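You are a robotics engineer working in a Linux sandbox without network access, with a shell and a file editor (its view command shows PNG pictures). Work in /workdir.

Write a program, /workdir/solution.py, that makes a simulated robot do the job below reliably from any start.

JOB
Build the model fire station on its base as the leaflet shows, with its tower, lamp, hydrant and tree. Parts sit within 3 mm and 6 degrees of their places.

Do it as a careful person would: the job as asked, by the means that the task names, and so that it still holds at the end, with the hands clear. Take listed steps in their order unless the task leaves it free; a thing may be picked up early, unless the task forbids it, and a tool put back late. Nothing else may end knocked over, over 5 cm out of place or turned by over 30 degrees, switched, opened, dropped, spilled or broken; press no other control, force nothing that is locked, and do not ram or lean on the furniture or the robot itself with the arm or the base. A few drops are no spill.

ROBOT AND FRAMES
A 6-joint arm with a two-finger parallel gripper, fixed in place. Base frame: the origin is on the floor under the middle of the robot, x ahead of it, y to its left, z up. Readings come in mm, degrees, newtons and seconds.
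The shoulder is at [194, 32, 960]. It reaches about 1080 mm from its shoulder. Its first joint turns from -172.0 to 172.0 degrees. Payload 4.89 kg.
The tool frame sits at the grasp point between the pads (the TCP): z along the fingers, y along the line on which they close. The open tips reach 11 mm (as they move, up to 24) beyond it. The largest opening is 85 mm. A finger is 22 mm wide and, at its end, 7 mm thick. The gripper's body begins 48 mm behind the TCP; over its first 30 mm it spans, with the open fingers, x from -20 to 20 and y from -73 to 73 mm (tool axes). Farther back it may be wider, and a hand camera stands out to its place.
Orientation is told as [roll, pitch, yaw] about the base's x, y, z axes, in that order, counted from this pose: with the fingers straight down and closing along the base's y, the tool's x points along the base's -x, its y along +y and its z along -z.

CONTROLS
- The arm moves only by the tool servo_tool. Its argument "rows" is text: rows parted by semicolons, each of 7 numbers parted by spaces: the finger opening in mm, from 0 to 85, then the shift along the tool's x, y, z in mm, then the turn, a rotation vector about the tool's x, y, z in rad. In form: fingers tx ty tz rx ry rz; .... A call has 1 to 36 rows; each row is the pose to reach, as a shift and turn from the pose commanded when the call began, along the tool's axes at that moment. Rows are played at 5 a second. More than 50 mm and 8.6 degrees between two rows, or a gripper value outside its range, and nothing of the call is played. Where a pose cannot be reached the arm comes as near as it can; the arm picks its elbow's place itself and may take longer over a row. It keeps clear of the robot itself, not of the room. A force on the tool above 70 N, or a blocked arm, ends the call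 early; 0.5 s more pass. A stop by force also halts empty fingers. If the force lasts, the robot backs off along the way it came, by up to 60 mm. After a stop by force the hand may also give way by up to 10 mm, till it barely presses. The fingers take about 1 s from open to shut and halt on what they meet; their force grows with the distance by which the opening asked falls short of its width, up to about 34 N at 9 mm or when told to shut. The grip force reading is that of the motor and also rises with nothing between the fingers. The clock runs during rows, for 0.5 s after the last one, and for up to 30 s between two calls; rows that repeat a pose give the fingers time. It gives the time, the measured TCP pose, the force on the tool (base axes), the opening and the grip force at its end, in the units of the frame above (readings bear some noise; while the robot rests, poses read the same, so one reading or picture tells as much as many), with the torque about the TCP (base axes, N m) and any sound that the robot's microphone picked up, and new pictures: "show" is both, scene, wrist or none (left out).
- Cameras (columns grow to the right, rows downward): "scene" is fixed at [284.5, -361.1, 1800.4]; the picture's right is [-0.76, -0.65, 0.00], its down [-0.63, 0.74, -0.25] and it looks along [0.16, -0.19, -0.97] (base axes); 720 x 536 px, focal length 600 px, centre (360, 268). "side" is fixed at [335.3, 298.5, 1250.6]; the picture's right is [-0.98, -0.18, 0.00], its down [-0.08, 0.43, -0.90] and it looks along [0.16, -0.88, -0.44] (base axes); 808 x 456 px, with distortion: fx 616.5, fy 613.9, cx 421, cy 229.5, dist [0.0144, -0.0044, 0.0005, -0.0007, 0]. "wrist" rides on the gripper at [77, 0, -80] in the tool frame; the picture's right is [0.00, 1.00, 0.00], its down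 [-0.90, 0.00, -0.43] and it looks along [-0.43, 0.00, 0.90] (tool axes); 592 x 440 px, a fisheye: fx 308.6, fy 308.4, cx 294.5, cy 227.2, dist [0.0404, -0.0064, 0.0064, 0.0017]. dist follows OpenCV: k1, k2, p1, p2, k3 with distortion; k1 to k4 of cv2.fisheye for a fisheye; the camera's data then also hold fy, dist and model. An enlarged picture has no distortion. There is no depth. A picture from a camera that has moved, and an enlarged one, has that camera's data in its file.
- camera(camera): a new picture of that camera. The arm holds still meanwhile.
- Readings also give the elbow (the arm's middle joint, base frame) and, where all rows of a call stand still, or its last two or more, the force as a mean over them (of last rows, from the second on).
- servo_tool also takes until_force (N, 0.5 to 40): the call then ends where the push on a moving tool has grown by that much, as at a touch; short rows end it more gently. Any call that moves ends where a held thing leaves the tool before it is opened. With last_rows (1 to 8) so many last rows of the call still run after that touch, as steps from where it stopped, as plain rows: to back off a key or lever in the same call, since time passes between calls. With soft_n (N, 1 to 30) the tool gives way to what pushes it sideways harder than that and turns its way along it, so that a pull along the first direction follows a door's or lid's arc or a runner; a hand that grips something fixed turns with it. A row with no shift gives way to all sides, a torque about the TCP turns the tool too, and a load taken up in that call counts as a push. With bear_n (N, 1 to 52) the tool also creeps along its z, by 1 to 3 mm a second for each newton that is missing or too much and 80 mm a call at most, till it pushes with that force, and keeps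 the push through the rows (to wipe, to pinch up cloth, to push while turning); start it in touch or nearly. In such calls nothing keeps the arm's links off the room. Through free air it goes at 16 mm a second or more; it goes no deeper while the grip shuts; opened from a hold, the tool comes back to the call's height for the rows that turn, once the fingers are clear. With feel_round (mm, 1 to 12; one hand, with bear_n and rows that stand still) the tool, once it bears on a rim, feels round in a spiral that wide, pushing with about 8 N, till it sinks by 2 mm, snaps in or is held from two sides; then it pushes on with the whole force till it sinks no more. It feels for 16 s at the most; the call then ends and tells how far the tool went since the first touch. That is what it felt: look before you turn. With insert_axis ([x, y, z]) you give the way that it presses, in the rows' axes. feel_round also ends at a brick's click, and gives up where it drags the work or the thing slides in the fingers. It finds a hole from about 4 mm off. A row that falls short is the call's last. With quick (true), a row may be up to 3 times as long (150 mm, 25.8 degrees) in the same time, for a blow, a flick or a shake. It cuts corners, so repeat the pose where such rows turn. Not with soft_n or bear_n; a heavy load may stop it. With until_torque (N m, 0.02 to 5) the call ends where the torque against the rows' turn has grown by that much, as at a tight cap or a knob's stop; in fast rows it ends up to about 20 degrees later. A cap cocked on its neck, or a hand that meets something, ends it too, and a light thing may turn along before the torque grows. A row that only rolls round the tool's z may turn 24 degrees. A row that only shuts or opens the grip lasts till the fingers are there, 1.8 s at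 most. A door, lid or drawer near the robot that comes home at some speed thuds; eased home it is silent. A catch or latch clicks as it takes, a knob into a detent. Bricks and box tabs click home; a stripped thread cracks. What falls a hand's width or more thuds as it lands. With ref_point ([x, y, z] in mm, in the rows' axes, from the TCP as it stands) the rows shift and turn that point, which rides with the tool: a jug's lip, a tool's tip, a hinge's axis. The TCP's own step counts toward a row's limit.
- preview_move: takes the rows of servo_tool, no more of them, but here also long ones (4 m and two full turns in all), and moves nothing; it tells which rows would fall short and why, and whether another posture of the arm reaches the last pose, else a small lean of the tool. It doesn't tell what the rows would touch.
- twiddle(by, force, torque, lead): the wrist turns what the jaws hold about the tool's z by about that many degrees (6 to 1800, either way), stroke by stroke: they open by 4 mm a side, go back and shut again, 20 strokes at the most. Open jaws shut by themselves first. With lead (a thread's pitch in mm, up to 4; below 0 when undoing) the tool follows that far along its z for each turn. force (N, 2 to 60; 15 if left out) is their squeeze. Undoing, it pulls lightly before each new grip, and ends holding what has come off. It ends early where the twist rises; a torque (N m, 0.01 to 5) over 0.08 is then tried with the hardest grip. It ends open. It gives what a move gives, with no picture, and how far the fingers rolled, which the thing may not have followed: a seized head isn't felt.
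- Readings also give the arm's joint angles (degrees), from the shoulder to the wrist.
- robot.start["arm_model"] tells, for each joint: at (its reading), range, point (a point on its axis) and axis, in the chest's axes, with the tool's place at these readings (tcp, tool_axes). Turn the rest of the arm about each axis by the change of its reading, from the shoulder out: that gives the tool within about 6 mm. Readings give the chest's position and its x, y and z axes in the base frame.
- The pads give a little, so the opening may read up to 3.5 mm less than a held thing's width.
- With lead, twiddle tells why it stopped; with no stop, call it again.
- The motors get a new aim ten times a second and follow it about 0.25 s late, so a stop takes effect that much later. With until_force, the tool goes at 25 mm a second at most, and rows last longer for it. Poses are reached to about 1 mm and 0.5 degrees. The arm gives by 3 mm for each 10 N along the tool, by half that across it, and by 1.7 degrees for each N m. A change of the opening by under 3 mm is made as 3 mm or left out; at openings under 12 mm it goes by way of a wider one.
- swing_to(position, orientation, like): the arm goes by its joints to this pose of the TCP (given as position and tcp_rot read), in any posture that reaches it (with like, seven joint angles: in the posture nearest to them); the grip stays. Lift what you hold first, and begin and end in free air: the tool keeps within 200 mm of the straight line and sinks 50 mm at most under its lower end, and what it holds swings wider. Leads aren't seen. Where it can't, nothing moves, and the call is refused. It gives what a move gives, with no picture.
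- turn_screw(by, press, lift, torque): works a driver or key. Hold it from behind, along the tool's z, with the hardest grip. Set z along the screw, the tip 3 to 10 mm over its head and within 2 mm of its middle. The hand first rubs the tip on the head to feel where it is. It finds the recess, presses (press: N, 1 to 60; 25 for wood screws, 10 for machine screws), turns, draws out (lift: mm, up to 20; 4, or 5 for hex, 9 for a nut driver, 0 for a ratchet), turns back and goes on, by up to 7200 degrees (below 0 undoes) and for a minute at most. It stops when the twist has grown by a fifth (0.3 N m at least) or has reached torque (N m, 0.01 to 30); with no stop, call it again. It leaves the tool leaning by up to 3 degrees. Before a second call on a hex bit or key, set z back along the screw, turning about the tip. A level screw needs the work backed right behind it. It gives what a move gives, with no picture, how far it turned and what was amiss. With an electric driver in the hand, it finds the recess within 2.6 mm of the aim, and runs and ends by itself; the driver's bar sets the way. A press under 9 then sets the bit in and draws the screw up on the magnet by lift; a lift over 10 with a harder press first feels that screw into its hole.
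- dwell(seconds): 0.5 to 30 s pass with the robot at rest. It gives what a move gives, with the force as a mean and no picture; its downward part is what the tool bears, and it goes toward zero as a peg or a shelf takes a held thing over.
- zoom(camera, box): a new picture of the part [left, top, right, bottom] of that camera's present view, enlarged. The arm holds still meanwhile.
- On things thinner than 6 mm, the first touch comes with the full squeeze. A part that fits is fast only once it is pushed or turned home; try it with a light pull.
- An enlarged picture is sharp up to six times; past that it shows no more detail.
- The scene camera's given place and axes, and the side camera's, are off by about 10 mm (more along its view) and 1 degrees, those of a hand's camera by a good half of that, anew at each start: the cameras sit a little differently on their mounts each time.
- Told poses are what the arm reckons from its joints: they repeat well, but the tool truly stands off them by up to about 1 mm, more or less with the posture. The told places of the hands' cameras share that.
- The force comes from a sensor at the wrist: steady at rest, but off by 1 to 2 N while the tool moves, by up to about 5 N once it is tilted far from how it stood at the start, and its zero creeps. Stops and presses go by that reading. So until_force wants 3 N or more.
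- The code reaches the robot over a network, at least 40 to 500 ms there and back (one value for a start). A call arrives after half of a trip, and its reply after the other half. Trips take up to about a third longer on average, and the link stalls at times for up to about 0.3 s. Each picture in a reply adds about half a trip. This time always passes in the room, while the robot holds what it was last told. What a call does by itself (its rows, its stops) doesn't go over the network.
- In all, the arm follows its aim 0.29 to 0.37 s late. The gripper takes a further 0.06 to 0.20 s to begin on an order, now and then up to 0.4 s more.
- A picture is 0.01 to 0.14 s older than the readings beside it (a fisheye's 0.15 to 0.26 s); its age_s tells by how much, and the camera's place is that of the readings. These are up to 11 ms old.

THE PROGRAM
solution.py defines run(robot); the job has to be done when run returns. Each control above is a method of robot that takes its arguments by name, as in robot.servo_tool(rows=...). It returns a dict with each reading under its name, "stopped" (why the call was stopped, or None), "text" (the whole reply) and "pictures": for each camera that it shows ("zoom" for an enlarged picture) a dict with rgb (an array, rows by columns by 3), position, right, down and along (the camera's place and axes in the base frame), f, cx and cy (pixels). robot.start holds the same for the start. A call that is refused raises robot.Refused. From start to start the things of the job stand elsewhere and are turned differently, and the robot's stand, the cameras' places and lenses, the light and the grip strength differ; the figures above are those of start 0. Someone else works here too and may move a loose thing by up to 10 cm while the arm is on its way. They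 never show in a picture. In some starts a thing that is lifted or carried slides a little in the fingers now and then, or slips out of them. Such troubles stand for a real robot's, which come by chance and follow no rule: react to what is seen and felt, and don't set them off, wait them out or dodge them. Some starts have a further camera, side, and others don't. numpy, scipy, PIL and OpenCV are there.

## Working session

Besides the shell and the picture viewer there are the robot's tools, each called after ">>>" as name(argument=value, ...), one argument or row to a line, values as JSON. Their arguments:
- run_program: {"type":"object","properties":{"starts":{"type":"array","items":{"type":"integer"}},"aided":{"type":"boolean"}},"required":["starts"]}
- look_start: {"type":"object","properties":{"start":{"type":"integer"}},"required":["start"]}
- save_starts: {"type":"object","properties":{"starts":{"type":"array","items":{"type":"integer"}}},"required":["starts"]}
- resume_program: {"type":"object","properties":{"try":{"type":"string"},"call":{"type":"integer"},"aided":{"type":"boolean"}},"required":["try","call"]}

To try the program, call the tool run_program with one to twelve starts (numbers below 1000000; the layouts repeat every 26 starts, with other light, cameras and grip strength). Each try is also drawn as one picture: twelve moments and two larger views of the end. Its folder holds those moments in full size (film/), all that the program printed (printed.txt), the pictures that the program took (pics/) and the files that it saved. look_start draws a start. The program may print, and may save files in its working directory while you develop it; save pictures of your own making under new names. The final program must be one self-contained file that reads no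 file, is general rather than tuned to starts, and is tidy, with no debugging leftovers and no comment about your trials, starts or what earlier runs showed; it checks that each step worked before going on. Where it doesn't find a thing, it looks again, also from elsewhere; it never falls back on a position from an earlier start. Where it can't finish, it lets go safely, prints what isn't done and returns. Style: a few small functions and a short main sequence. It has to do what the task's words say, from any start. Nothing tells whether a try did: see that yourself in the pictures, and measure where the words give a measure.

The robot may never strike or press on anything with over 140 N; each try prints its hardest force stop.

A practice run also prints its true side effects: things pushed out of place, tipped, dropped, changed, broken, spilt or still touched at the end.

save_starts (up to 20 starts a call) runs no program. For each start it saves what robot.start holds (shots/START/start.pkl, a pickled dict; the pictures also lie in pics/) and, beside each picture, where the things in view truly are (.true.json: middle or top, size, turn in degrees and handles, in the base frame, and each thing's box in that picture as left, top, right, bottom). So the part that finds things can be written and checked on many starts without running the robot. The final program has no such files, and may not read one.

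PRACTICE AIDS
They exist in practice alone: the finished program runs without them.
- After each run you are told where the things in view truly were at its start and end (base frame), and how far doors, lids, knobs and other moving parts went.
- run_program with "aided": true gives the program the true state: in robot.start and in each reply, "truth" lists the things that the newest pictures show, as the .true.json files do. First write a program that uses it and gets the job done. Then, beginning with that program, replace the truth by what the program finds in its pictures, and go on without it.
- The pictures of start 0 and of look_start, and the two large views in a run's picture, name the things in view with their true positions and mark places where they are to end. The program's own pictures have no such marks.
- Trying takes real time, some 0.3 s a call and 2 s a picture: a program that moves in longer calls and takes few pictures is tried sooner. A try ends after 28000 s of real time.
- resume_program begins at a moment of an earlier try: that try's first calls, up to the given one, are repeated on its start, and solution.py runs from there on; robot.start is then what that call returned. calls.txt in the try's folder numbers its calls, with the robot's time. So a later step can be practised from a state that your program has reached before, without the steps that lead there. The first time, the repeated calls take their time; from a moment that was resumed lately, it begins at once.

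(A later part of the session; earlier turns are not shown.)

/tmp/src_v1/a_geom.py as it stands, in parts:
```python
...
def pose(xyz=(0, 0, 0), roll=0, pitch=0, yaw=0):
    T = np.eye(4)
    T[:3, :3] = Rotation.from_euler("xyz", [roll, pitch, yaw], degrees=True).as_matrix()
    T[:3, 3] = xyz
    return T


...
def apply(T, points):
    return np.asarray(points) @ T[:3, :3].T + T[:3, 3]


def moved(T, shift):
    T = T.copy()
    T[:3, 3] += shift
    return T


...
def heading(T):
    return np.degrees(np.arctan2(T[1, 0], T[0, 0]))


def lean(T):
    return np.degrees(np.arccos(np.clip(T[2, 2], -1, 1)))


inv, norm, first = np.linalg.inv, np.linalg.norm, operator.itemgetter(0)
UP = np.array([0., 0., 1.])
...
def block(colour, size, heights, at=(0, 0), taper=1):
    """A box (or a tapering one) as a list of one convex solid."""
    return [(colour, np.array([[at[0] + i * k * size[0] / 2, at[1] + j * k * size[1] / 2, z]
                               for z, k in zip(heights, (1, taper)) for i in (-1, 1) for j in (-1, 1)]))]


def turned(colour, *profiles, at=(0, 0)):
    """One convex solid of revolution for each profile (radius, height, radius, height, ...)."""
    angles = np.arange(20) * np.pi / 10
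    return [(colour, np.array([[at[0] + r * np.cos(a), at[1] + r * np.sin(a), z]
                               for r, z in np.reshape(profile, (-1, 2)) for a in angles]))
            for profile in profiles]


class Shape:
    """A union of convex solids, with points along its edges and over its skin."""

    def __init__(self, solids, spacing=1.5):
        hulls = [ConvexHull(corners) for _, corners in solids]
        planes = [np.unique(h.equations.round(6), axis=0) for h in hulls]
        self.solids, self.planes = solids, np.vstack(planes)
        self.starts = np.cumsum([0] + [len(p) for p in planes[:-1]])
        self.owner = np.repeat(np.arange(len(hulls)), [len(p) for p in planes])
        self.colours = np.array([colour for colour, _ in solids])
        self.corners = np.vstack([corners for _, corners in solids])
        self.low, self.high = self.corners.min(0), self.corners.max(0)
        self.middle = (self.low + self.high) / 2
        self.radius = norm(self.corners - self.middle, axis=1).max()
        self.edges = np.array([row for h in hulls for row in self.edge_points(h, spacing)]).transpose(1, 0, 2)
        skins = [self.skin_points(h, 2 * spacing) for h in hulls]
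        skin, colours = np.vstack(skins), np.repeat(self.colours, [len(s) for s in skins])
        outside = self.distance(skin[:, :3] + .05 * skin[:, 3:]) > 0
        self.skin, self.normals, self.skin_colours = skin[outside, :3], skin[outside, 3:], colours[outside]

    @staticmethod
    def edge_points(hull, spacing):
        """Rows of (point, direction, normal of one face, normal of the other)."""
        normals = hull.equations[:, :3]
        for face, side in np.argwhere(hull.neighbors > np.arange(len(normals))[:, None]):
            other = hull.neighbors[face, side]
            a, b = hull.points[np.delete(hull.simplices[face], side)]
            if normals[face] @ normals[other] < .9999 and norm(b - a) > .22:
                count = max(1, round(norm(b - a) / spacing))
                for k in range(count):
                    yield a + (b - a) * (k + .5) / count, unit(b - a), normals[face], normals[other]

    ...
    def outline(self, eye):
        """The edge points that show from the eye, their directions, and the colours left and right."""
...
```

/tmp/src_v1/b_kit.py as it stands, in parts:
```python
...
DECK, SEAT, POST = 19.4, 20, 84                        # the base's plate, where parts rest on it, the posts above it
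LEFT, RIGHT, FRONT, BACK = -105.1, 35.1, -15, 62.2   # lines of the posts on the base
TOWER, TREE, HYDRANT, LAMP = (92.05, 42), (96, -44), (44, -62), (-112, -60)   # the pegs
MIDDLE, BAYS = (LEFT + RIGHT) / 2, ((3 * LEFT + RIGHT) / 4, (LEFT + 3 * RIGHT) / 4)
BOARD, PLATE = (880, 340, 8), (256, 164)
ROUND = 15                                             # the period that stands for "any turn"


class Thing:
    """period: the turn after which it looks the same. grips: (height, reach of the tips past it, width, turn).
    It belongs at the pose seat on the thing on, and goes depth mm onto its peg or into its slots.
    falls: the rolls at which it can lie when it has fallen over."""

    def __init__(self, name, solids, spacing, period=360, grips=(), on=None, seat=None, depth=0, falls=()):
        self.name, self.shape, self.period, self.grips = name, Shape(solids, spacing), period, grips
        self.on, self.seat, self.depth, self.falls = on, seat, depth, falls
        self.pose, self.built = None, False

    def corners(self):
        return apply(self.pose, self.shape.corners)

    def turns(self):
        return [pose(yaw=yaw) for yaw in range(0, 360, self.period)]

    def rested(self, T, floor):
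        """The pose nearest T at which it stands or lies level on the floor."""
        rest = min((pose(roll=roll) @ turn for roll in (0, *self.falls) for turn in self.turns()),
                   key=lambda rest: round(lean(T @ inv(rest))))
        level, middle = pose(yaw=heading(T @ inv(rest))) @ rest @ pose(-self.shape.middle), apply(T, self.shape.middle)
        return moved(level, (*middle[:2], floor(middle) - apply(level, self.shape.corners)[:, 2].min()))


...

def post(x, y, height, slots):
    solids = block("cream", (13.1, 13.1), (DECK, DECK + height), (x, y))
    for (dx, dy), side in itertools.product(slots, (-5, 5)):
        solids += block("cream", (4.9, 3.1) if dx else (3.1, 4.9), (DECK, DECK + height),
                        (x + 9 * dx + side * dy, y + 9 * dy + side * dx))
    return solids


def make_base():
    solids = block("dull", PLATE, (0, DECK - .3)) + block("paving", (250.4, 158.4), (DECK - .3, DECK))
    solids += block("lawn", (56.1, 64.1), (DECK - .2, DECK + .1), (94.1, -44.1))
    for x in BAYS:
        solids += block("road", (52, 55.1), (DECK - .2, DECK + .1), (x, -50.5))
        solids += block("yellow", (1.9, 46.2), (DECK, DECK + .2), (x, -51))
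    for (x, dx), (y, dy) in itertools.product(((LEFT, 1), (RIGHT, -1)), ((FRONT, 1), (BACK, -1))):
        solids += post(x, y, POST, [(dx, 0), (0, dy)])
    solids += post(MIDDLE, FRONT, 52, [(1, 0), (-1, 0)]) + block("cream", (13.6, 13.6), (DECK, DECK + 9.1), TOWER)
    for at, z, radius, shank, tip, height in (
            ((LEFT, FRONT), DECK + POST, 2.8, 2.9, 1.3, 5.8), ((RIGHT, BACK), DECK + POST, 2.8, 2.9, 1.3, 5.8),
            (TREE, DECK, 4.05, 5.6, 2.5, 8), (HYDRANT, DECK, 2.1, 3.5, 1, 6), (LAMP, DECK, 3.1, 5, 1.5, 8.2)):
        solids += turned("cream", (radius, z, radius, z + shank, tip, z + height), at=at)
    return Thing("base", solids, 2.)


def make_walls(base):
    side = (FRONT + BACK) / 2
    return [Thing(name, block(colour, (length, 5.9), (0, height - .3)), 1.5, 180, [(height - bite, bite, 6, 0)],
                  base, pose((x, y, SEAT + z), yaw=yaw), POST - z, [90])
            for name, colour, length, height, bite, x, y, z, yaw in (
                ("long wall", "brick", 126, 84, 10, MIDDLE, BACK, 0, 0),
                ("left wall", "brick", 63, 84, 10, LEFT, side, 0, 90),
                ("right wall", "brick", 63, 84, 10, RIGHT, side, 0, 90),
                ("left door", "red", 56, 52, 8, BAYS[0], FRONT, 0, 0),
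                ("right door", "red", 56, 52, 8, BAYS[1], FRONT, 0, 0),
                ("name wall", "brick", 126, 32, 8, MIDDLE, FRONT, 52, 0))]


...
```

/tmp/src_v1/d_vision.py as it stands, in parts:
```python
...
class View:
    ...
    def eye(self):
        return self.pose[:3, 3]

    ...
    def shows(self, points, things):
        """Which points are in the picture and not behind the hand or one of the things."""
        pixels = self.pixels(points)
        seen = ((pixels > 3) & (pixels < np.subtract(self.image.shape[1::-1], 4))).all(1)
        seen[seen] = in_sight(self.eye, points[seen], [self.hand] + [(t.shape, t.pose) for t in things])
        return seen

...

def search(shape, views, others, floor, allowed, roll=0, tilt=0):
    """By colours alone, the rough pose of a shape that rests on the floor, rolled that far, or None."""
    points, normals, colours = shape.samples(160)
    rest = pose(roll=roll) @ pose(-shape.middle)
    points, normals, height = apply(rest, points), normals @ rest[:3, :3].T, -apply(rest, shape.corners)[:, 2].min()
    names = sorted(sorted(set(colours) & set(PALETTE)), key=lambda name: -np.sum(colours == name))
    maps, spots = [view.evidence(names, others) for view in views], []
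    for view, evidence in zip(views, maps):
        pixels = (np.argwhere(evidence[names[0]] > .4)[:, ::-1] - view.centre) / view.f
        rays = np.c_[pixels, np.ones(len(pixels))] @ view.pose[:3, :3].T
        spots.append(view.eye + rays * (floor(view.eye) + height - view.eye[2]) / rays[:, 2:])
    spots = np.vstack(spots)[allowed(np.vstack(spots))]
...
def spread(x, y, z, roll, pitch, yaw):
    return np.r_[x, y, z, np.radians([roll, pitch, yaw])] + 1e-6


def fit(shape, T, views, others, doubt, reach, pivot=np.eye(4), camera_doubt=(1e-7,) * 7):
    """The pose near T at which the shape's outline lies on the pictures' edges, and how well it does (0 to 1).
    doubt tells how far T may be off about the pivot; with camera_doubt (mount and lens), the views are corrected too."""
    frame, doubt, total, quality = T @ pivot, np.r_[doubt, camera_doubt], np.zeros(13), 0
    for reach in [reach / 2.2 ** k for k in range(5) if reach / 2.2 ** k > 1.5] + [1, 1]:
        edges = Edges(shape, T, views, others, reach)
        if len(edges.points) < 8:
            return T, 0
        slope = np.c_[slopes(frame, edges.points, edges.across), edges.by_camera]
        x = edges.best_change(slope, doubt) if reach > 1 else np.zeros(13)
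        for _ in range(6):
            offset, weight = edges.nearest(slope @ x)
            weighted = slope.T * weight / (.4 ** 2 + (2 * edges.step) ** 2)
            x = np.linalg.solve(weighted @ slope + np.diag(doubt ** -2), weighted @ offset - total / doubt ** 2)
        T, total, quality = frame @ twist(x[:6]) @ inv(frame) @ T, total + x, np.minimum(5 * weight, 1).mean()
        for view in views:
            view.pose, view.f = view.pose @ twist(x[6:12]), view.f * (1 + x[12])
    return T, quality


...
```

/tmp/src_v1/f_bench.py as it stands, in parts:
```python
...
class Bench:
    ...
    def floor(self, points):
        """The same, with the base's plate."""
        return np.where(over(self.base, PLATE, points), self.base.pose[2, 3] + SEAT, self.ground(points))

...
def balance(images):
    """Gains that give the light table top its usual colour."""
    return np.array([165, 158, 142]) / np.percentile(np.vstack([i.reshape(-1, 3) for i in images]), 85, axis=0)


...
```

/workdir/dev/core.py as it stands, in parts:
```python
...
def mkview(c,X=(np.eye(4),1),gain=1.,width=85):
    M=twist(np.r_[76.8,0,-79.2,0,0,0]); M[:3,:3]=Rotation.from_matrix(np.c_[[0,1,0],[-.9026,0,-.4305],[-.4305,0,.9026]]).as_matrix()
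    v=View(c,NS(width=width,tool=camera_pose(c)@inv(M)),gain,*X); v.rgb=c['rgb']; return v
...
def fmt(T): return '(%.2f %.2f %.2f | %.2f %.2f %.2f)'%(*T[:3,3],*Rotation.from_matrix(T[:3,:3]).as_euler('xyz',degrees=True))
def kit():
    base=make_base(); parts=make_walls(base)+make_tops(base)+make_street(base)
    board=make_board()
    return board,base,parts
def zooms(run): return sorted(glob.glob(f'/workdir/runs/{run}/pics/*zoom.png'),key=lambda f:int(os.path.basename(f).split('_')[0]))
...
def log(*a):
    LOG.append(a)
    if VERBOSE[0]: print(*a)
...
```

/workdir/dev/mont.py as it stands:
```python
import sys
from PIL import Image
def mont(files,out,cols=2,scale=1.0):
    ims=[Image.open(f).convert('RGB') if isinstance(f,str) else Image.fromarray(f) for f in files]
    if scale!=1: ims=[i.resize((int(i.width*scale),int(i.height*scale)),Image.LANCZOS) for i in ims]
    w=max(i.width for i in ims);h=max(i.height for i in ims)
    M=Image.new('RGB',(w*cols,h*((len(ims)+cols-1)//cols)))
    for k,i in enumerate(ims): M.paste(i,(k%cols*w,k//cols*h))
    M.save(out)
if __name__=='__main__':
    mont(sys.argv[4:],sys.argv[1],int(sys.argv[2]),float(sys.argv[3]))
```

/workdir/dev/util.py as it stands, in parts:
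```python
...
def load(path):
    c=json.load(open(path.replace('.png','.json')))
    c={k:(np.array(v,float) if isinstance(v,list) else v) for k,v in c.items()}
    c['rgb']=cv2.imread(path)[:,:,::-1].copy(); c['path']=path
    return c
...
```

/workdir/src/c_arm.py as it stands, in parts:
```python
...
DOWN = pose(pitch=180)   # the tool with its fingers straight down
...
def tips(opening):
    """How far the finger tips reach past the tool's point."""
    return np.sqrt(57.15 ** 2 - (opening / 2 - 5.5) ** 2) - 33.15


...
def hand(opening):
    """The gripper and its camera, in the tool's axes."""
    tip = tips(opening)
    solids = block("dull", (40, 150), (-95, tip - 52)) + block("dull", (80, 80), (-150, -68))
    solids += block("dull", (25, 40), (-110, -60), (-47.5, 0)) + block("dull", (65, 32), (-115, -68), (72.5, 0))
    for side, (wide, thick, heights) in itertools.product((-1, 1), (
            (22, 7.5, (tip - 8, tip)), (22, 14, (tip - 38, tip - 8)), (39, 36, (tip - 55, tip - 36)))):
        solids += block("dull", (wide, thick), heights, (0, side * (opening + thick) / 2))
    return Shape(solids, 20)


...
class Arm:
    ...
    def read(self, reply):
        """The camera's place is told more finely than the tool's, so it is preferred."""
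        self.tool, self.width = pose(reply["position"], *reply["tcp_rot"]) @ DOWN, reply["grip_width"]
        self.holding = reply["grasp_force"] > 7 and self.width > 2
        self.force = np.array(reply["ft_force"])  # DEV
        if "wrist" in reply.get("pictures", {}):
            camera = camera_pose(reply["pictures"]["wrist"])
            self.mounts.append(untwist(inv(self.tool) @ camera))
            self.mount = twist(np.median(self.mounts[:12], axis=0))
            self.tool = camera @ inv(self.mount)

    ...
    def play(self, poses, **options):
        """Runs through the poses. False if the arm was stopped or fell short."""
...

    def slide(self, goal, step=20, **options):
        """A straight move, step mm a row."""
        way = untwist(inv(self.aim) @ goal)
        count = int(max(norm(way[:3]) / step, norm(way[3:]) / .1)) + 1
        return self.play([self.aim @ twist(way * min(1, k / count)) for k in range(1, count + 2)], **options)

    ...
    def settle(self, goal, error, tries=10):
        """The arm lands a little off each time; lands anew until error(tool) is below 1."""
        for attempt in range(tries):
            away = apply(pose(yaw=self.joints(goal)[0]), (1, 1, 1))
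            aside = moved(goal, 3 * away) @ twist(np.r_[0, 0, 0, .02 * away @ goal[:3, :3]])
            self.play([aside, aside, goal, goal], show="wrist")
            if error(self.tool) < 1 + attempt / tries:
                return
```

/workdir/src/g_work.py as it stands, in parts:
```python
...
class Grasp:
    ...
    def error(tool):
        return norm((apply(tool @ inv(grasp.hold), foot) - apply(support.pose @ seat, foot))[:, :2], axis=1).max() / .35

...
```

View /tmp/m.png

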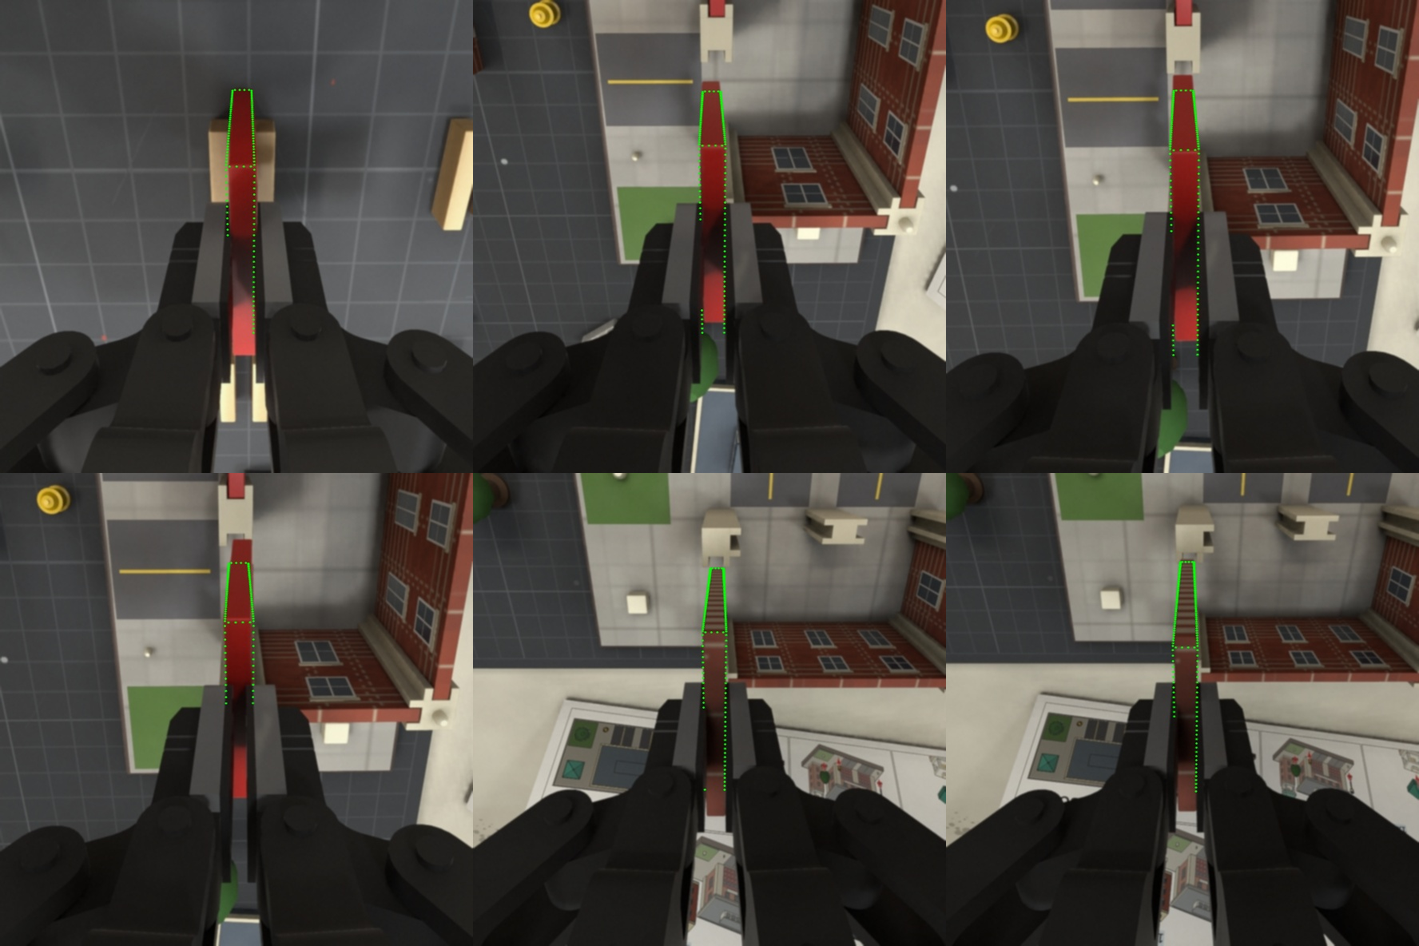

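```bash
cd /workdir; cat dev/util.py; ls runs/022_start19/pics | sed -n 1,12p; ls runs/022_start19/pics | grep -c zoom; grep calibrated runs/022_start19/log.txt; ls runs/022_start19/pics | grep zoom.png | tr '\n' ' '; grep -n zoom runs/022_start19/calls.txt | head -70 | cut -d' ' -f1 | cut -d: -f2 | tr '\n' ' '
```

```text
import json,glob,cv2,numpy as np,pickle,sys
from scipy.spatial.transform import Rotation as Rot
from mont import mont
def load(path):
    c=json.load(open(path.replace('.png','.json')))
    c={k:(np.array(v,float) if isinstance(v,list) else v) for k,v in c.items()}
    c['rgb']=cv2.imread(path)[:,:,::-1].copy(); c['path']=path
    return c
def camT(c):
    T=np.eye(4); T[:3,:3]=Rot.from_matrix(np.c_[c['right'],c['down'],c['along']]).as_matrix(); T[:3,3]=c['position']; return T
def se3(x):
    T=np.eye(4); T[:3,:3]=Rot.from_rotvec(x[3:6]).as_matrix(); T[:3,3]=x[:3]; return T
def proj(c,T,P):
    Q=(np.atleast_2d(P)-T[:3,3])@T[:3,:3]
    return Q[:,:2]/Q[:,2:]*c['f']+[c['cx'],c['cy']]
000_scene.json
000_scene.png
000_side.json
000_side.png
000_wrist.json
000_wrist.png
001_wrist.json
001_wrist.png
003_zoom.json
003_zoom.png
004_wrist.json
004_wrist.png
238
[18 36] calibrated (0.90 3.00 7.03 | -0.77 -0.03 0.24) 1.0034234849073551 base (490.99 -577.34 747.81 | -0.04 -0.01 -89.86) 0.85
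003_zoom.png 005_zoom.png 008_zoom.png 010_zoom.png 013_zoom.png 015_zoom.png 018_zoom.png 020_zoom.png 023_zoom.png 026_zoom.png 028_zoom.png 032_zoom.png 038_zoom.png 043_zoom.png 045_zoom.png 061_zoom.png 065_zoom.png 067_zoom.png 071_zoom.png 077_zoom.png 082_zoom.png 083_zoom.png 097_zoom.png 101_zoom.png 103_zoom.png 107_zoom.png 112_zoom.png 117_zoom.png 118_zoom.png 129_zoom.png 130_zoom.png 141_zoom.png 145_zoom.png 147_zoom.png 151_zoom.png 156_zoom.png 160_zoom.png 162_zoom.png 176_zoom.png 179_zoom.png 182_zoom.png 185_zoom.png 190_zoom.png 195_zoom.png 196_zoom.png 202_zoom.png 203_zoom.png 215_zoom.png 216_zoom.png 231_zoom.png 233_zoom.png 236_zoom.png 238_zoom.png 240_zoom.png 242_zoom.png 244_zoom.png 246_zoom.png 249_zoom.png 251_zoom.png 253_zoom.png 255_zoom.png 257_zoom.png 259_zoom.png 263_zoom.png 265_zoom.png 267_zoom.png 269_zoom.png 272_zoom.png 274_zoom.png 276_zoom.png 278_zoom.png 280_zoom.png 282_zoom.png 285_zoom.png 287_zoom.png 289_zoom.png 291_zoom.png 294_zoom.png 296_zoom.png 299_zoom.png 301_zoom.png 303_zoom.png 305_zoom.png 307_zoom.png 309_zoom.png 311_zoom.png 313_zoom.png 316_zoom.png 318_zoom.png 320_zoom.png 322_zoom.png 325_zoom.png 327_zoom.png 330_zoom.png 332_zoom.png 334_zoom.png 336_zoom.png 338_zoom.png 340_zoom.png 342_zoom.png 344_zoom.png 346_zoom.png 349_zoom.png 351_zoom.png 353_zoom.png 356_zoom.png 358_zoom.png 360_zoom.png 363_zoom.png 365_zoom.png 367_zoom.png 369_zoom.png 371_zoom.png 373_zoom.png 375_zoom.png 377_zoom.png 379_zoom.png 381_zoom.png 384_zoom.png 2 4 6 8 10 12 14 16 18 20 22 25 30 34 35 48 51 53 56 61 65 66 78 81 83 86 91 95 96 106 107 117 120 122 125 130 134 135 148 151 153 156 161 165 166 172 173 184 185 198 200 202 204 206 208 210 212 214 216 218 220 222 224 227 229 231 233 235 237 239 
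```

```bash
cd /workdir/dev; cat >> core.py <<'E'
import re
def run_view(run,call,width=85):
    """The view of a zoom call of a run, with that run's calibration."""
    calls=[int(l.split()[0]) for l in open(f'/workdir/runs/{run}/calls.txt') if 'zoom' in l]
    l=[l for l in open(f'/workdir/runs/{run}/log.txt') if 'calibrated' in l][-1]
    v=[float(x) for x in re.findall(r'-?\d+\.\d+',l.split('calibrated')[1])]
    Z=zooms(run)
    if run not in GAIN:
        ims=[load(z)['rgb'] for z in Z[:4]]; g=balance(ims); px=np.vstack([i.reshape(-1,3) for i in ims])*g
        dark=px[(px.max(1)<90)&(px.max(1)>30)&(np.ptp(px,axis=1)<14)]; GAIN[run]=g*52/np.median(dark,axis=0)
        for l in open(f'/workdir/runs/{run}/log.txt'):
            if ' gain ' in l: GAIN[run]=np.array([float(x) for x in re.findall(r'\d+\.\d*',l.split('gain')[1])])
    return mkview(load(Z[calls.index(call)]),(pose(v[:3],*v[3:6]),v[6]),GAIN[run],width)
GAIN={}
E
cat > t11.py <<'E'
from core import *
board,base,parts=kit()
run='022_start19'
for part,h,calls in ((parts[4],59.95,(161,165,172,184)),(parts[3],59.95,(130,134)),(parts[2],87.95,(91,95,106)),(parts[0],87.95,(30,34))):
    v=run_view(run,calls[0],6); frame=pose((0,0,h-16))
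    T=v.hand[1]@inv(pose((0,0,h))@DOWN)
    T,q=fit(part.shape,T,[v],[],spread(1,1,.3,.5,.5,1),3); hold=inv(T)@v.hand[1]
    P,al,l,r=part.shape.outline(apply(inv(T),v.eye)); s=v.shows(apply(T,P),[])
    print(part.name,'pick',q,'eye',apply(inv(T),v.eye).round(1),'cross pts',(abs(al[:,1])>.9).sum(),'seen',(s&(abs(al[:,1])>.9)).sum(),'all',s.sum())
    for c in calls[1:]:
        v=run_view(run,c,6); T=v.hand[1]@inv(hold)
        for name,d,re_ in (('firm',spread(.3,.3,.1,.2,.2,.3),1),('sunk',spread(.5,.3,6,.3,.5,.3),12),('swung',spread(4,.3,6,.3,6,.3),12)):
            S,q=fit(part.shape,T,[v],[],d,re_,frame); print('   ',c,name,fmt(inv(T@frame)@S@frame),'%.2f'%q)
E
python3 t11.py
```

```text
right door pick 0.9772414539938605 eye [-70.8   0.4 134.2] cross pts 12 seen 8 all 123
    165 firm (0.05 -0.17 -0.00 | -0.13 -0.01 -0.01) 0.81
    165 sunk (0.37 -0.06 -11.24 | -0.43 -0.11 0.14) 0.97
    165 swung (0.18 -0.07 -8.59 | -0.43 -2.85 0.09) 0.90
    172 firm (0.03 -0.15 -0.00 | -0.17 -0.00 -0.03) 0.82
    172 sunk (-0.02 -0.09 -9.19 | -0.45 0.00 0.08) 0.92
    172 swung (0.35 -0.08 -11.25 | -0.47 1.67 0.11) 0.97
    184 firm (-0.03 0.16 -0.00 | 0.10 -0.00 -0.01) 0.73
    184 sunk (-0.08 0.17 -3.74 | 0.28 -0.02 0.03) 0.71
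    184 swung (-2.69 0.28 -2.53 | 0.39 -2.26 0.02) 0.71
left door pick 0.9726821403754703 eye [-70.9   0.3 134.1] cross pts 12 seen 8 all 121
    134 firm (0.05 0.04 -0.00 | 0.05 -0.02 -0.01) 0.97
    134 sunk (0.15 0.03 -0.27 | 0.07 -0.04 -0.01) 0.97
    134 swung (0.61 0.04 -1.24 | 0.08 0.15 0.01) 0.97
right wall pick 0.9517476681417183 eye [-71.1   1.3 162.3] cross pts 12 seen 8 all 165
    95 firm (-0.12 -0.02 -0.00 | -0.15 0.02 -0.03) 0.95
    95 sunk (-0.16 0.03 -5.59 | -0.20 -0.13 0.04) 0.97
    95 swung (0.16 -0.00 -1.59 | -0.18 0.92 -0.02) 0.95
    106 firm (-0.06 0.06 -0.01 | 0.08 -0.06 -0.05) 0.88
    106 sunk (0.22 0.06 -2.97 | 0.13 -0.18 -0.02) 0.89
    106 swung (0.09 0.01 -0.52 | 0.17 -2.47 -0.03) 0.92
long wall pick 0.9715537600964335 eye [-71.3   1.3 162.1] cross pts 12 seen 8 all 207
    34 firm (0.18 0.04 0.00 | -0.06 0.01 -0.01) 0.98
    34 sunk (0.27 0.06 1.50 | -0.08 0.10 -0.00) 0.99
    34 swung (0.33 0.05 1.22 | -0.08 0.20 -0.00) 0.99
```

```bash
cd /workdir; python3 - <<'E'
import json,numpy as np
for run,name in (('017_start3','hydrant'),('020_start5','station roof'),('020_start22','diorama base')):
    last=None
    for l in open(f'runs/{run}/replies.txt'):
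        r=json.loads(l)
        for t in r.get('truth') or []:
            if t['name']==name:
                if last and np.linalg.norm(np.subtract(t['centre'],last[1]))>15 and abs(t['centre'][2]-last[1][2])<9: print(run,name,'between calls',last[0],r['n'],last[1],t['centre'],last[2],t['yaw'])
                last=r['n'],t['centre'],t['yaw']
E
grep -h "find" runs/020_*/log.txt runs/022*/log.txt | grep -v False | sed -E 's/^\[[0-9 ]+\] find ([a-z ]+) ([0-9]) ([0-9.]+).*/\1|\2|\3/' | python3 -c "
import sys,collections,numpy as np
d=collections.defaultdict(list)
for l in sys.stdin:
    a,b,c=l.strip().split('|'); d[a,b].append(float(c))
for k in sorted(d): print(k,np.percentile(d[k],[0,50,100]).round(2),end='; ')
"
```

```text
017_start3 hydrant between calls 304 305 [308.0, -612.0, 749.0] [296.0, -661.0, 749.0] -153.0 -152.0
020_start5 station roof between calls 190 191 [676.0, -829.0, 761.0] [600.0, -843.0, 761.0] -112.0 -109.0
020_start22 diorama base between calls 8 9 [558.0, -526.0, 803.0] [529.0, -537.0, 803.0] -84.0 -85.0
('base', '2') [0.47 0.63 0.8 ]; ('belfry', '2') [0.69 0.72 0.9 ]; ('belfry', '4') [0.47 0.61 0.7 ]; ('hydrant', '2') [0.73 0.97 0.99]; ('hydrant', '4') [0.57 0.76 0.82]; ('lamp', '2') [0.9  0.92 0.94]; ('lamp', '4') [0.64 0.74 0.77]; ('left door', '2') [0.65 0.75 0.76]; ('left door', '4') [0.76 0.94 0.97]; ('left wall', '2') [0.8  0.9  0.93]; ('left wall', '4') [0.74 0.83 0.88]; ('long wall', '2') [0.74 0.78 0.95]; ('long wall', '4') [0.77 0.81 0.83]; ('name wall', '2') [0.7  0.88 0.94]; ('name wall', '4') [0.68 0.72 0.83]; ('right door', '2') [0.75 0.94 0.99]; ('right door', '4') [0.8  0.94 0.96]; ('right wall', '2') [0.43 0.72 0.77]; ('right wall', '4') [0.4  0.82 0.94]; ('roof', '2') [0.65 0.68 0.7 ]; ('roof', '4') [0.63 0.72 0.77]; ('spire',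 '2') [0.83 0.89 0.96]; ('spire', '4') [0.64 0.66 0.84]; ('tower', '2') [0.83 0.86 0.87]; ('tower', '4') [0.68 0.78 0.87]; ('tree', '2') [0.69 0.76 0.8 ]; ('tree', '4') [0.67 0.77 0.85]; 
```

```bash
cd /workdir; cat > dev/ed.py <<'E'
def sub(path,*pairs):
    path='/workdir/'+path; s=open(path).read()
    for a,b in zip(pairs[::2],pairs[1::2]):
        assert s.count(a)==1,(path,s.count(a),a)
        s=s.replace(a,b)
    open(path,'w').write(s)
def cut(path,a,b,new):
    """Replaces from the text a up to (not including) the text b."""
    path='/workdir/'+path; s=open(path).read(); i=s.index(a); j=s.index(b,i) if b else len(s)
    open(path,'w').write(s[:i]+new+s[j:])
E
cd dev; python3 - <<'E'
from ed import *
sub('src/a_geom.py',
'def __init__(self, solids, spacing=1.5):','def __init__(self, solids, spacing=1.5, per_edge=1):',
'self.edges = np.array([row for h in hulls for row in self.edge_points(h, spacing)]).transpose(1, 0, 2)',
'self.edges = np.stack([row for h in hulls for row in self.edge_points(h, spacing, per_edge)], axis=1)',
'def edge_points(hull, spacing):','def edge_points(hull, spacing, least):',
'count = max(1, round(norm(b - a) / spacing))','count = max(least, round(norm(b - a) / spacing))')

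cut('src/b_kit.py','class Thing:','def post(','''ON_END, ON_SIDE, UPSIDE_DOWN = pose(pitch=90), pose(roll=90), pose(roll=180)


class Thing:
    """period: the turn after which it looks the same. falls: how it can lie when it is not upright.
    It belongs at the pose seat on the thing on, and goes depth mm onto its peg or into its slots."""

    def __init__(self, name, shape, period=360, grips=(), falls=(), on=None, seat=None, depth=0, windows=None):
        self.name, self.shape, self.period, self.grips, self.rests = name, shape, period, grips, [pose(), *falls]
        self.turns = np.array([pose(yaw=yaw) for yaw in range(0, 360, period)])
        self.on, self.seat, self.depth, self.windows = on, seat, depth, windows
        self.pose, self.built = None, False

    def corners(self):
        return apply(self.pose, self.shape.corners)

    def laid(self, rest, spot, yaw):
        """The pose at which it rests that way with its middle above the spot."""
        T = pose(yaw=yaw) @ rest @ pose(-self.shape.middle)
        return moved(T, spot - UP * apply(T, self.shape.corners)[:, 2].min())

    def levelled(self, T, floor):
        """The pose nearest T at which it stands or lies level on the floor."""
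        rest = min((rest @ turn for rest in self.rests for turn in self.turns), key=lambda R: round(lean(T @ inv(R))))
        middle = apply(T, self.shape.middle)
        return self.laid(rest, np.r_[middle[:2], floor(middle)], heading(T @ inv(rest)))


def grip(point, width, bite, **turn):
    """A way to hold a part: the pads close on the point, along y unless turned, their tips bite mm past it."""
    return pose(point, **turn), width, bite


def make_board():
    solids = block("dark", BOARD[:2], (-.3, 0)) + block("dull", BOARD[:2], (-BOARD[2], -.3))
    return Thing("board", Shape(solids + block("table", np.add(BOARD[:2], 70), (-9, -BOARD[2])), 4), 180)


def make_leaflet():
    """The room that the leaflet on its stand takes up behind the board, in the board's axes."""
    corners = [(x, y, z) for x in (-310, 310) for y, z in ((200, -8), (395, 262), (395, -8))]
    return Thing("leaflet", Shape([("dull", np.array(corners))], 6))


def make_holder(T):
    holder = Thing("holder", Shape(block("tan", (36, 6), (0, 11), (0, 6.5)) + block("tan", (36, 6), (0, 11), (0, -6.5))))
    holder.pose = T
    return holder


''')
sub('src/b_kit.py','"any turn"\n\n\nON_END','"any turn"\nON_END','Thing("base", solids, 2.)','Thing("base", Shape(solids, 2))')
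cut('src/b_kit.py','def make_walls(',None,'''def make_wall(base, name, at, yaw, colour, length, height, bite, window_columns, window_height):
    """Walls are held by their faces; the grips across their edges are for one that lies flat."""
    along = 0, length / 2 - 24, 24 - length / 2
    grips = [grip((x, 0, z), 6, bite) for z in (height - bite, bite) for x in along]
    grips += [grip((0, 3, height - 22), length, 4.5, yaw=turn) for turn in (90, -90) if length < 80]
    grips += [grip((x, 3, height / 2 - .15), height, 4.5, roll=turn) for x in along for turn in (90, -90)]
    windows = [block(colour, (7, .1), (window_height - 3, window_height + 3), at)[0]
               for at in itertools.product(window_columns, (-3, 3))]
    return Thing(name, Shape(block(colour, (length, 5.9), (0, height - .3)), per_edge=16), 180, grips,
                 [ON_END, ON_SIDE, UPSIDE_DOWN], base, pose(at + SEAT * UP, yaw=yaw), POST - at[2], Shape(windows, .7))


def make_walls(base):
    side, short, door = (FRONT + BACK) / 2, ("brick", 63, 84, 16, (-4, 4), 33), ("red", 56, 52, 13, (-16, -5.5, 5.5, 16), 42)
    return [make_wall(base, "long wall", (MIDDLE, BACK, 0), 0, "brick", 126, 84, 16, (-38, 0, 38), 33),
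            make_wall(base, "left wall", (LEFT, side, 0), 90, *short),
            make_wall(base, "right wall", (RIGHT, side, 0), 90, *short),
            make_wall(base, "left door", (BAYS[0], FRONT, 0), 0, *door),
            make_wall(base, "right door", (BAYS[1], FRONT, 0), 0, *door),
            make_wall(base, "name wall", (MIDDLE, FRONT, 52), 0, "brick", 126, 32, 9, (-28, 0, 28), 6)]


def make_roof(base):
    solids = block("slate", (162, 98.6), (0, 8.2)) + block("slate", (67, 25.5), (8.2, 23.5))
    solids += block("slate", (69.5, 27.3), (23.5, 25))
    for side in (-1, 1):
        solids += block("cream", (163.15, 3.45), (4.6, 8.3), (0, side * 48.3))
        solids += block("cream", (3.45, 100.05), (4.6, 8.3), (side * 79.85, 0))
    return Thing("roof", Shape(solids, 2), 180, [grip((0, 0, 18), 28, 8), grip((0, 0, 18), 69.8, 8, yaw=90)],
                 [UPSIDE_DOWN], base, pose((MIDDLE, (FRONT + BACK) / 2, SEAT + POST)), 6)


def make_tower(base):
    solids = block("cream", (38, 38), (0, 7.6)) + block("brick", (38, 38), (7.6, 98.4))
    solids += block("cream", (38, 38), (98.4, 103.6)) + block("cream", (11.5, 11.5), (103.6, 110.2))
    tower = Thing("tower", Shape(solids), 90, [grip((0, 0, 85), 38, 13)], [ON_SIDE], base, pose((*TOWER, SEAT)), 9.2)
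    solids = block("white", (34, 34), (0, 8.05)) + block("white", (34, 34), (25.5, 30.1))
    solids += block("cream", (11.4, 11.4), (30.1, 36.8))
    for at in itertools.product((-13.75, 13.75), repeat=2):
        solids += block("white", (5.4, 5.4), (8.05, 25.5), at)
    belfry = Thing("belfry", Shape(solids, 1), 90, [grip((0, 0, 17), 34, 14)], [ON_SIDE, UPSIDE_DOWN],
                   tower, pose((0, 0, 104.2)), 7)
    solids = block("teal", (39.9, 39.9), (0, 9)) + block("teal", (37.9, 37.9), (9, 34.9), taper=.04)
    solids += turned("dull", (.8, 34.9, 1.9, 36.3, .4, 40.4))
    spire = Thing("spire", Shape(solids, 1), 90, [grip((x, 0, 6), 40, 4.7) for x in (0, 9, -9)], [pose(roll=122)],
                  belfry, pose((0, 0, 30.5)), 7)
    return [tower, belfry, spire]


def make_street(base):
    tree = turned("brown", (11.2, 0, 11.2, 2.5), (6.5, 2.5, 6.5, 11, 3.5, 16), (3.5, 16, 3.5, 24))
    tree += turned("green", (8, 23, 15, 28, 18.2, 38, 17, 50, 12.8, 60, 8.1, 66, 4.05, 69.5))
    hydrant = turned("yellow", (6.6, 0, 6.6, 1.3), (5.1, 1.3, 5.1, 10.7), (6.3, 10.7, 6.3, 11.8),
                     (4.6, 11.8, 3.1, 15.2), (1.15, 15.2, 1.15, 17))
    lamp = turned("blue", (8.6, 0, 8.6, 2.4), (5.65, 2.4, 5.65, 10.9, 2.3, 14.1), (2.3, 14.1, 1.8, 49.9),
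                  (7.05, 63, 7.05, 63.8, .5, 68.8)) + turned("cream", (2.3, 49.9, 6.05, 52.4, 6.05, 63))
    return [Thing(name, shape, ROUND, [hold], [pose(roll=roll)], base, pose((*peg, SEAT)), depth)
            for name, shape, hold, roll, peg, depth in (
                ("tree", Shape(tree, 1), grip((0, 0, 40), 34.3, 18), 79, TREE, 8),
                ("hydrant", Shape(hydrant, .7), grip((0, 0, 10), 12, 8), 91, HYDRANT, 6),
                ("lamp", Shape(lamp, .8), grip((0, 0, 58), 13, 16), 91, LAMP, 8.2))]
''')

sub('src/c_arm.py',
'''    solids = block("dull", (40, 150), (-95, tip - 52)) + block("dull", (80, 80), (-150, -68))''',
'''    solids = block("dull", (40, span), (-95, -47)) + block("dull", (80, 80), (-150, -68))''',
'''    tip = tips(opening)
''','''    tip, span = tips(opening), 130 + opening / 4
''',
'''    for side, (wide, thick, heights) in itertools.product((-1, 1), (
            (22, 7.5, (tip - 8, tip)), (22, 14, (tip - 38, tip - 8)), (39, 36, (tip - 55, tip - 36)))):
        solids += block("dull", (wide, thick), heights, (0, side * (opening + thick) / 2))''',
'''    for side, (wide, thick, gap, heights) in itertools.product((-1, 1), (
            (22, 7.5, opening, (tip - 8, tip)), (22, 14, opening, (tip - 38, tip - 8)),
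            (39, 36, opening, (tip - 55, tip - 36)), (40, span / 2 - 4, 8, (-48, tip - 52)))):
        solids += block("dull", (wide, thick), heights, (0, side * (gap + thick) / 2))''',
'''        self.holding = reply["grasp_force"] > 7 and self.width > 2
''','''        self.squeeze = reply["grasp_force"]
        self.holding = self.squeeze > 6 and self.width > 2
''',
'''    def slide(self, goal''','''    def clasp(self, width):
        """Closes on a part of that width. Some are brittle, so all but the walls get the lightest firm grip."""
        self.grip(width + 4)
        for opening in [width - 2.4, width - 5.5, width - 8.6] if width > 9 else [0]:
            self.grip(opening, show="wrist")
            if self.squeeze > 9:
                break
        return self.holding and abs(self.width - width) < 3.5

    def slide(self, goal''',
'''        for attempt in range(tries):
            away =''','''        self.slide(goal, show="wrist")
        for attempt in range(tries):
            if error(self.tool) < 1 + attempt / tries:
                return
            away =''',
'''            self.play([aside, aside, goal, goal], show="wrist")
            if error(self.tool) < 1 + attempt / tries:
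                return''','''            self.play([aside, aside, goal, goal], show="wrist")''')

sub('src/d_vision.py',
'''def search(shape, views, others, floor, allowed, roll=0, tilt=0):
    """By colours alone, the rough pose of a shape that rests on the floor, rolled that far, or None."""''',
'''def search(shape, views, others, floor, allowed, rest=np.eye(4), tilt=0):
    """By colours alone, the rough pose of a shape that rests that way on the floor, give or take the tilt; or None."""''',
'rest = pose(roll=roll) @ pose(-shape.middle)','rest = rest @ pose(-shape.middle)',
'reach, pivot=np.eye(4), camera_doubt','reach, pivot=None, camera_doubt',
'''doubt tells how far T may be off about the pivot; with camera_doubt (mount and lens), the views are corrected too."""
    frame, doubt, total, quality = T @ pivot, np.r_[doubt, camera_doubt], np.zeros(13), 0''',
'''doubt tells how far T may be off about the pivot, or else about its middle.
    With camera_doubt (mount and lens), the views are corrected too."""
    frame = pose(apply(T, shape.middle)) if pivot is None else pivot
    doubt, total, quality = np.r_[doubt, camera_doubt], np.zeros(13), 0''')
E
grep -n "def settle" -A14 ../src/c_arm.py
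```

```text
134:    def settle(self, goal, error, tries=10):
135-        """The arm lands a little off each time; lands anew until error(tool) is below 1."""
136-        self.slide(goal, show="wrist")
137-        for attempt in range(tries):
138-            if error(self.tool) < 1 + attempt / tries:
139-                return
140-            away = apply(pose(yaw=self.joints(goal)[0]), (1, 1, 1))
141-            aside = moved(goal, 3 * away) @ twist(np.r_[0, 0, 0, .02 * away @ goal[:3, :3]])
142-            self.play([aside, aside, goal, goal], show="wrist")
```

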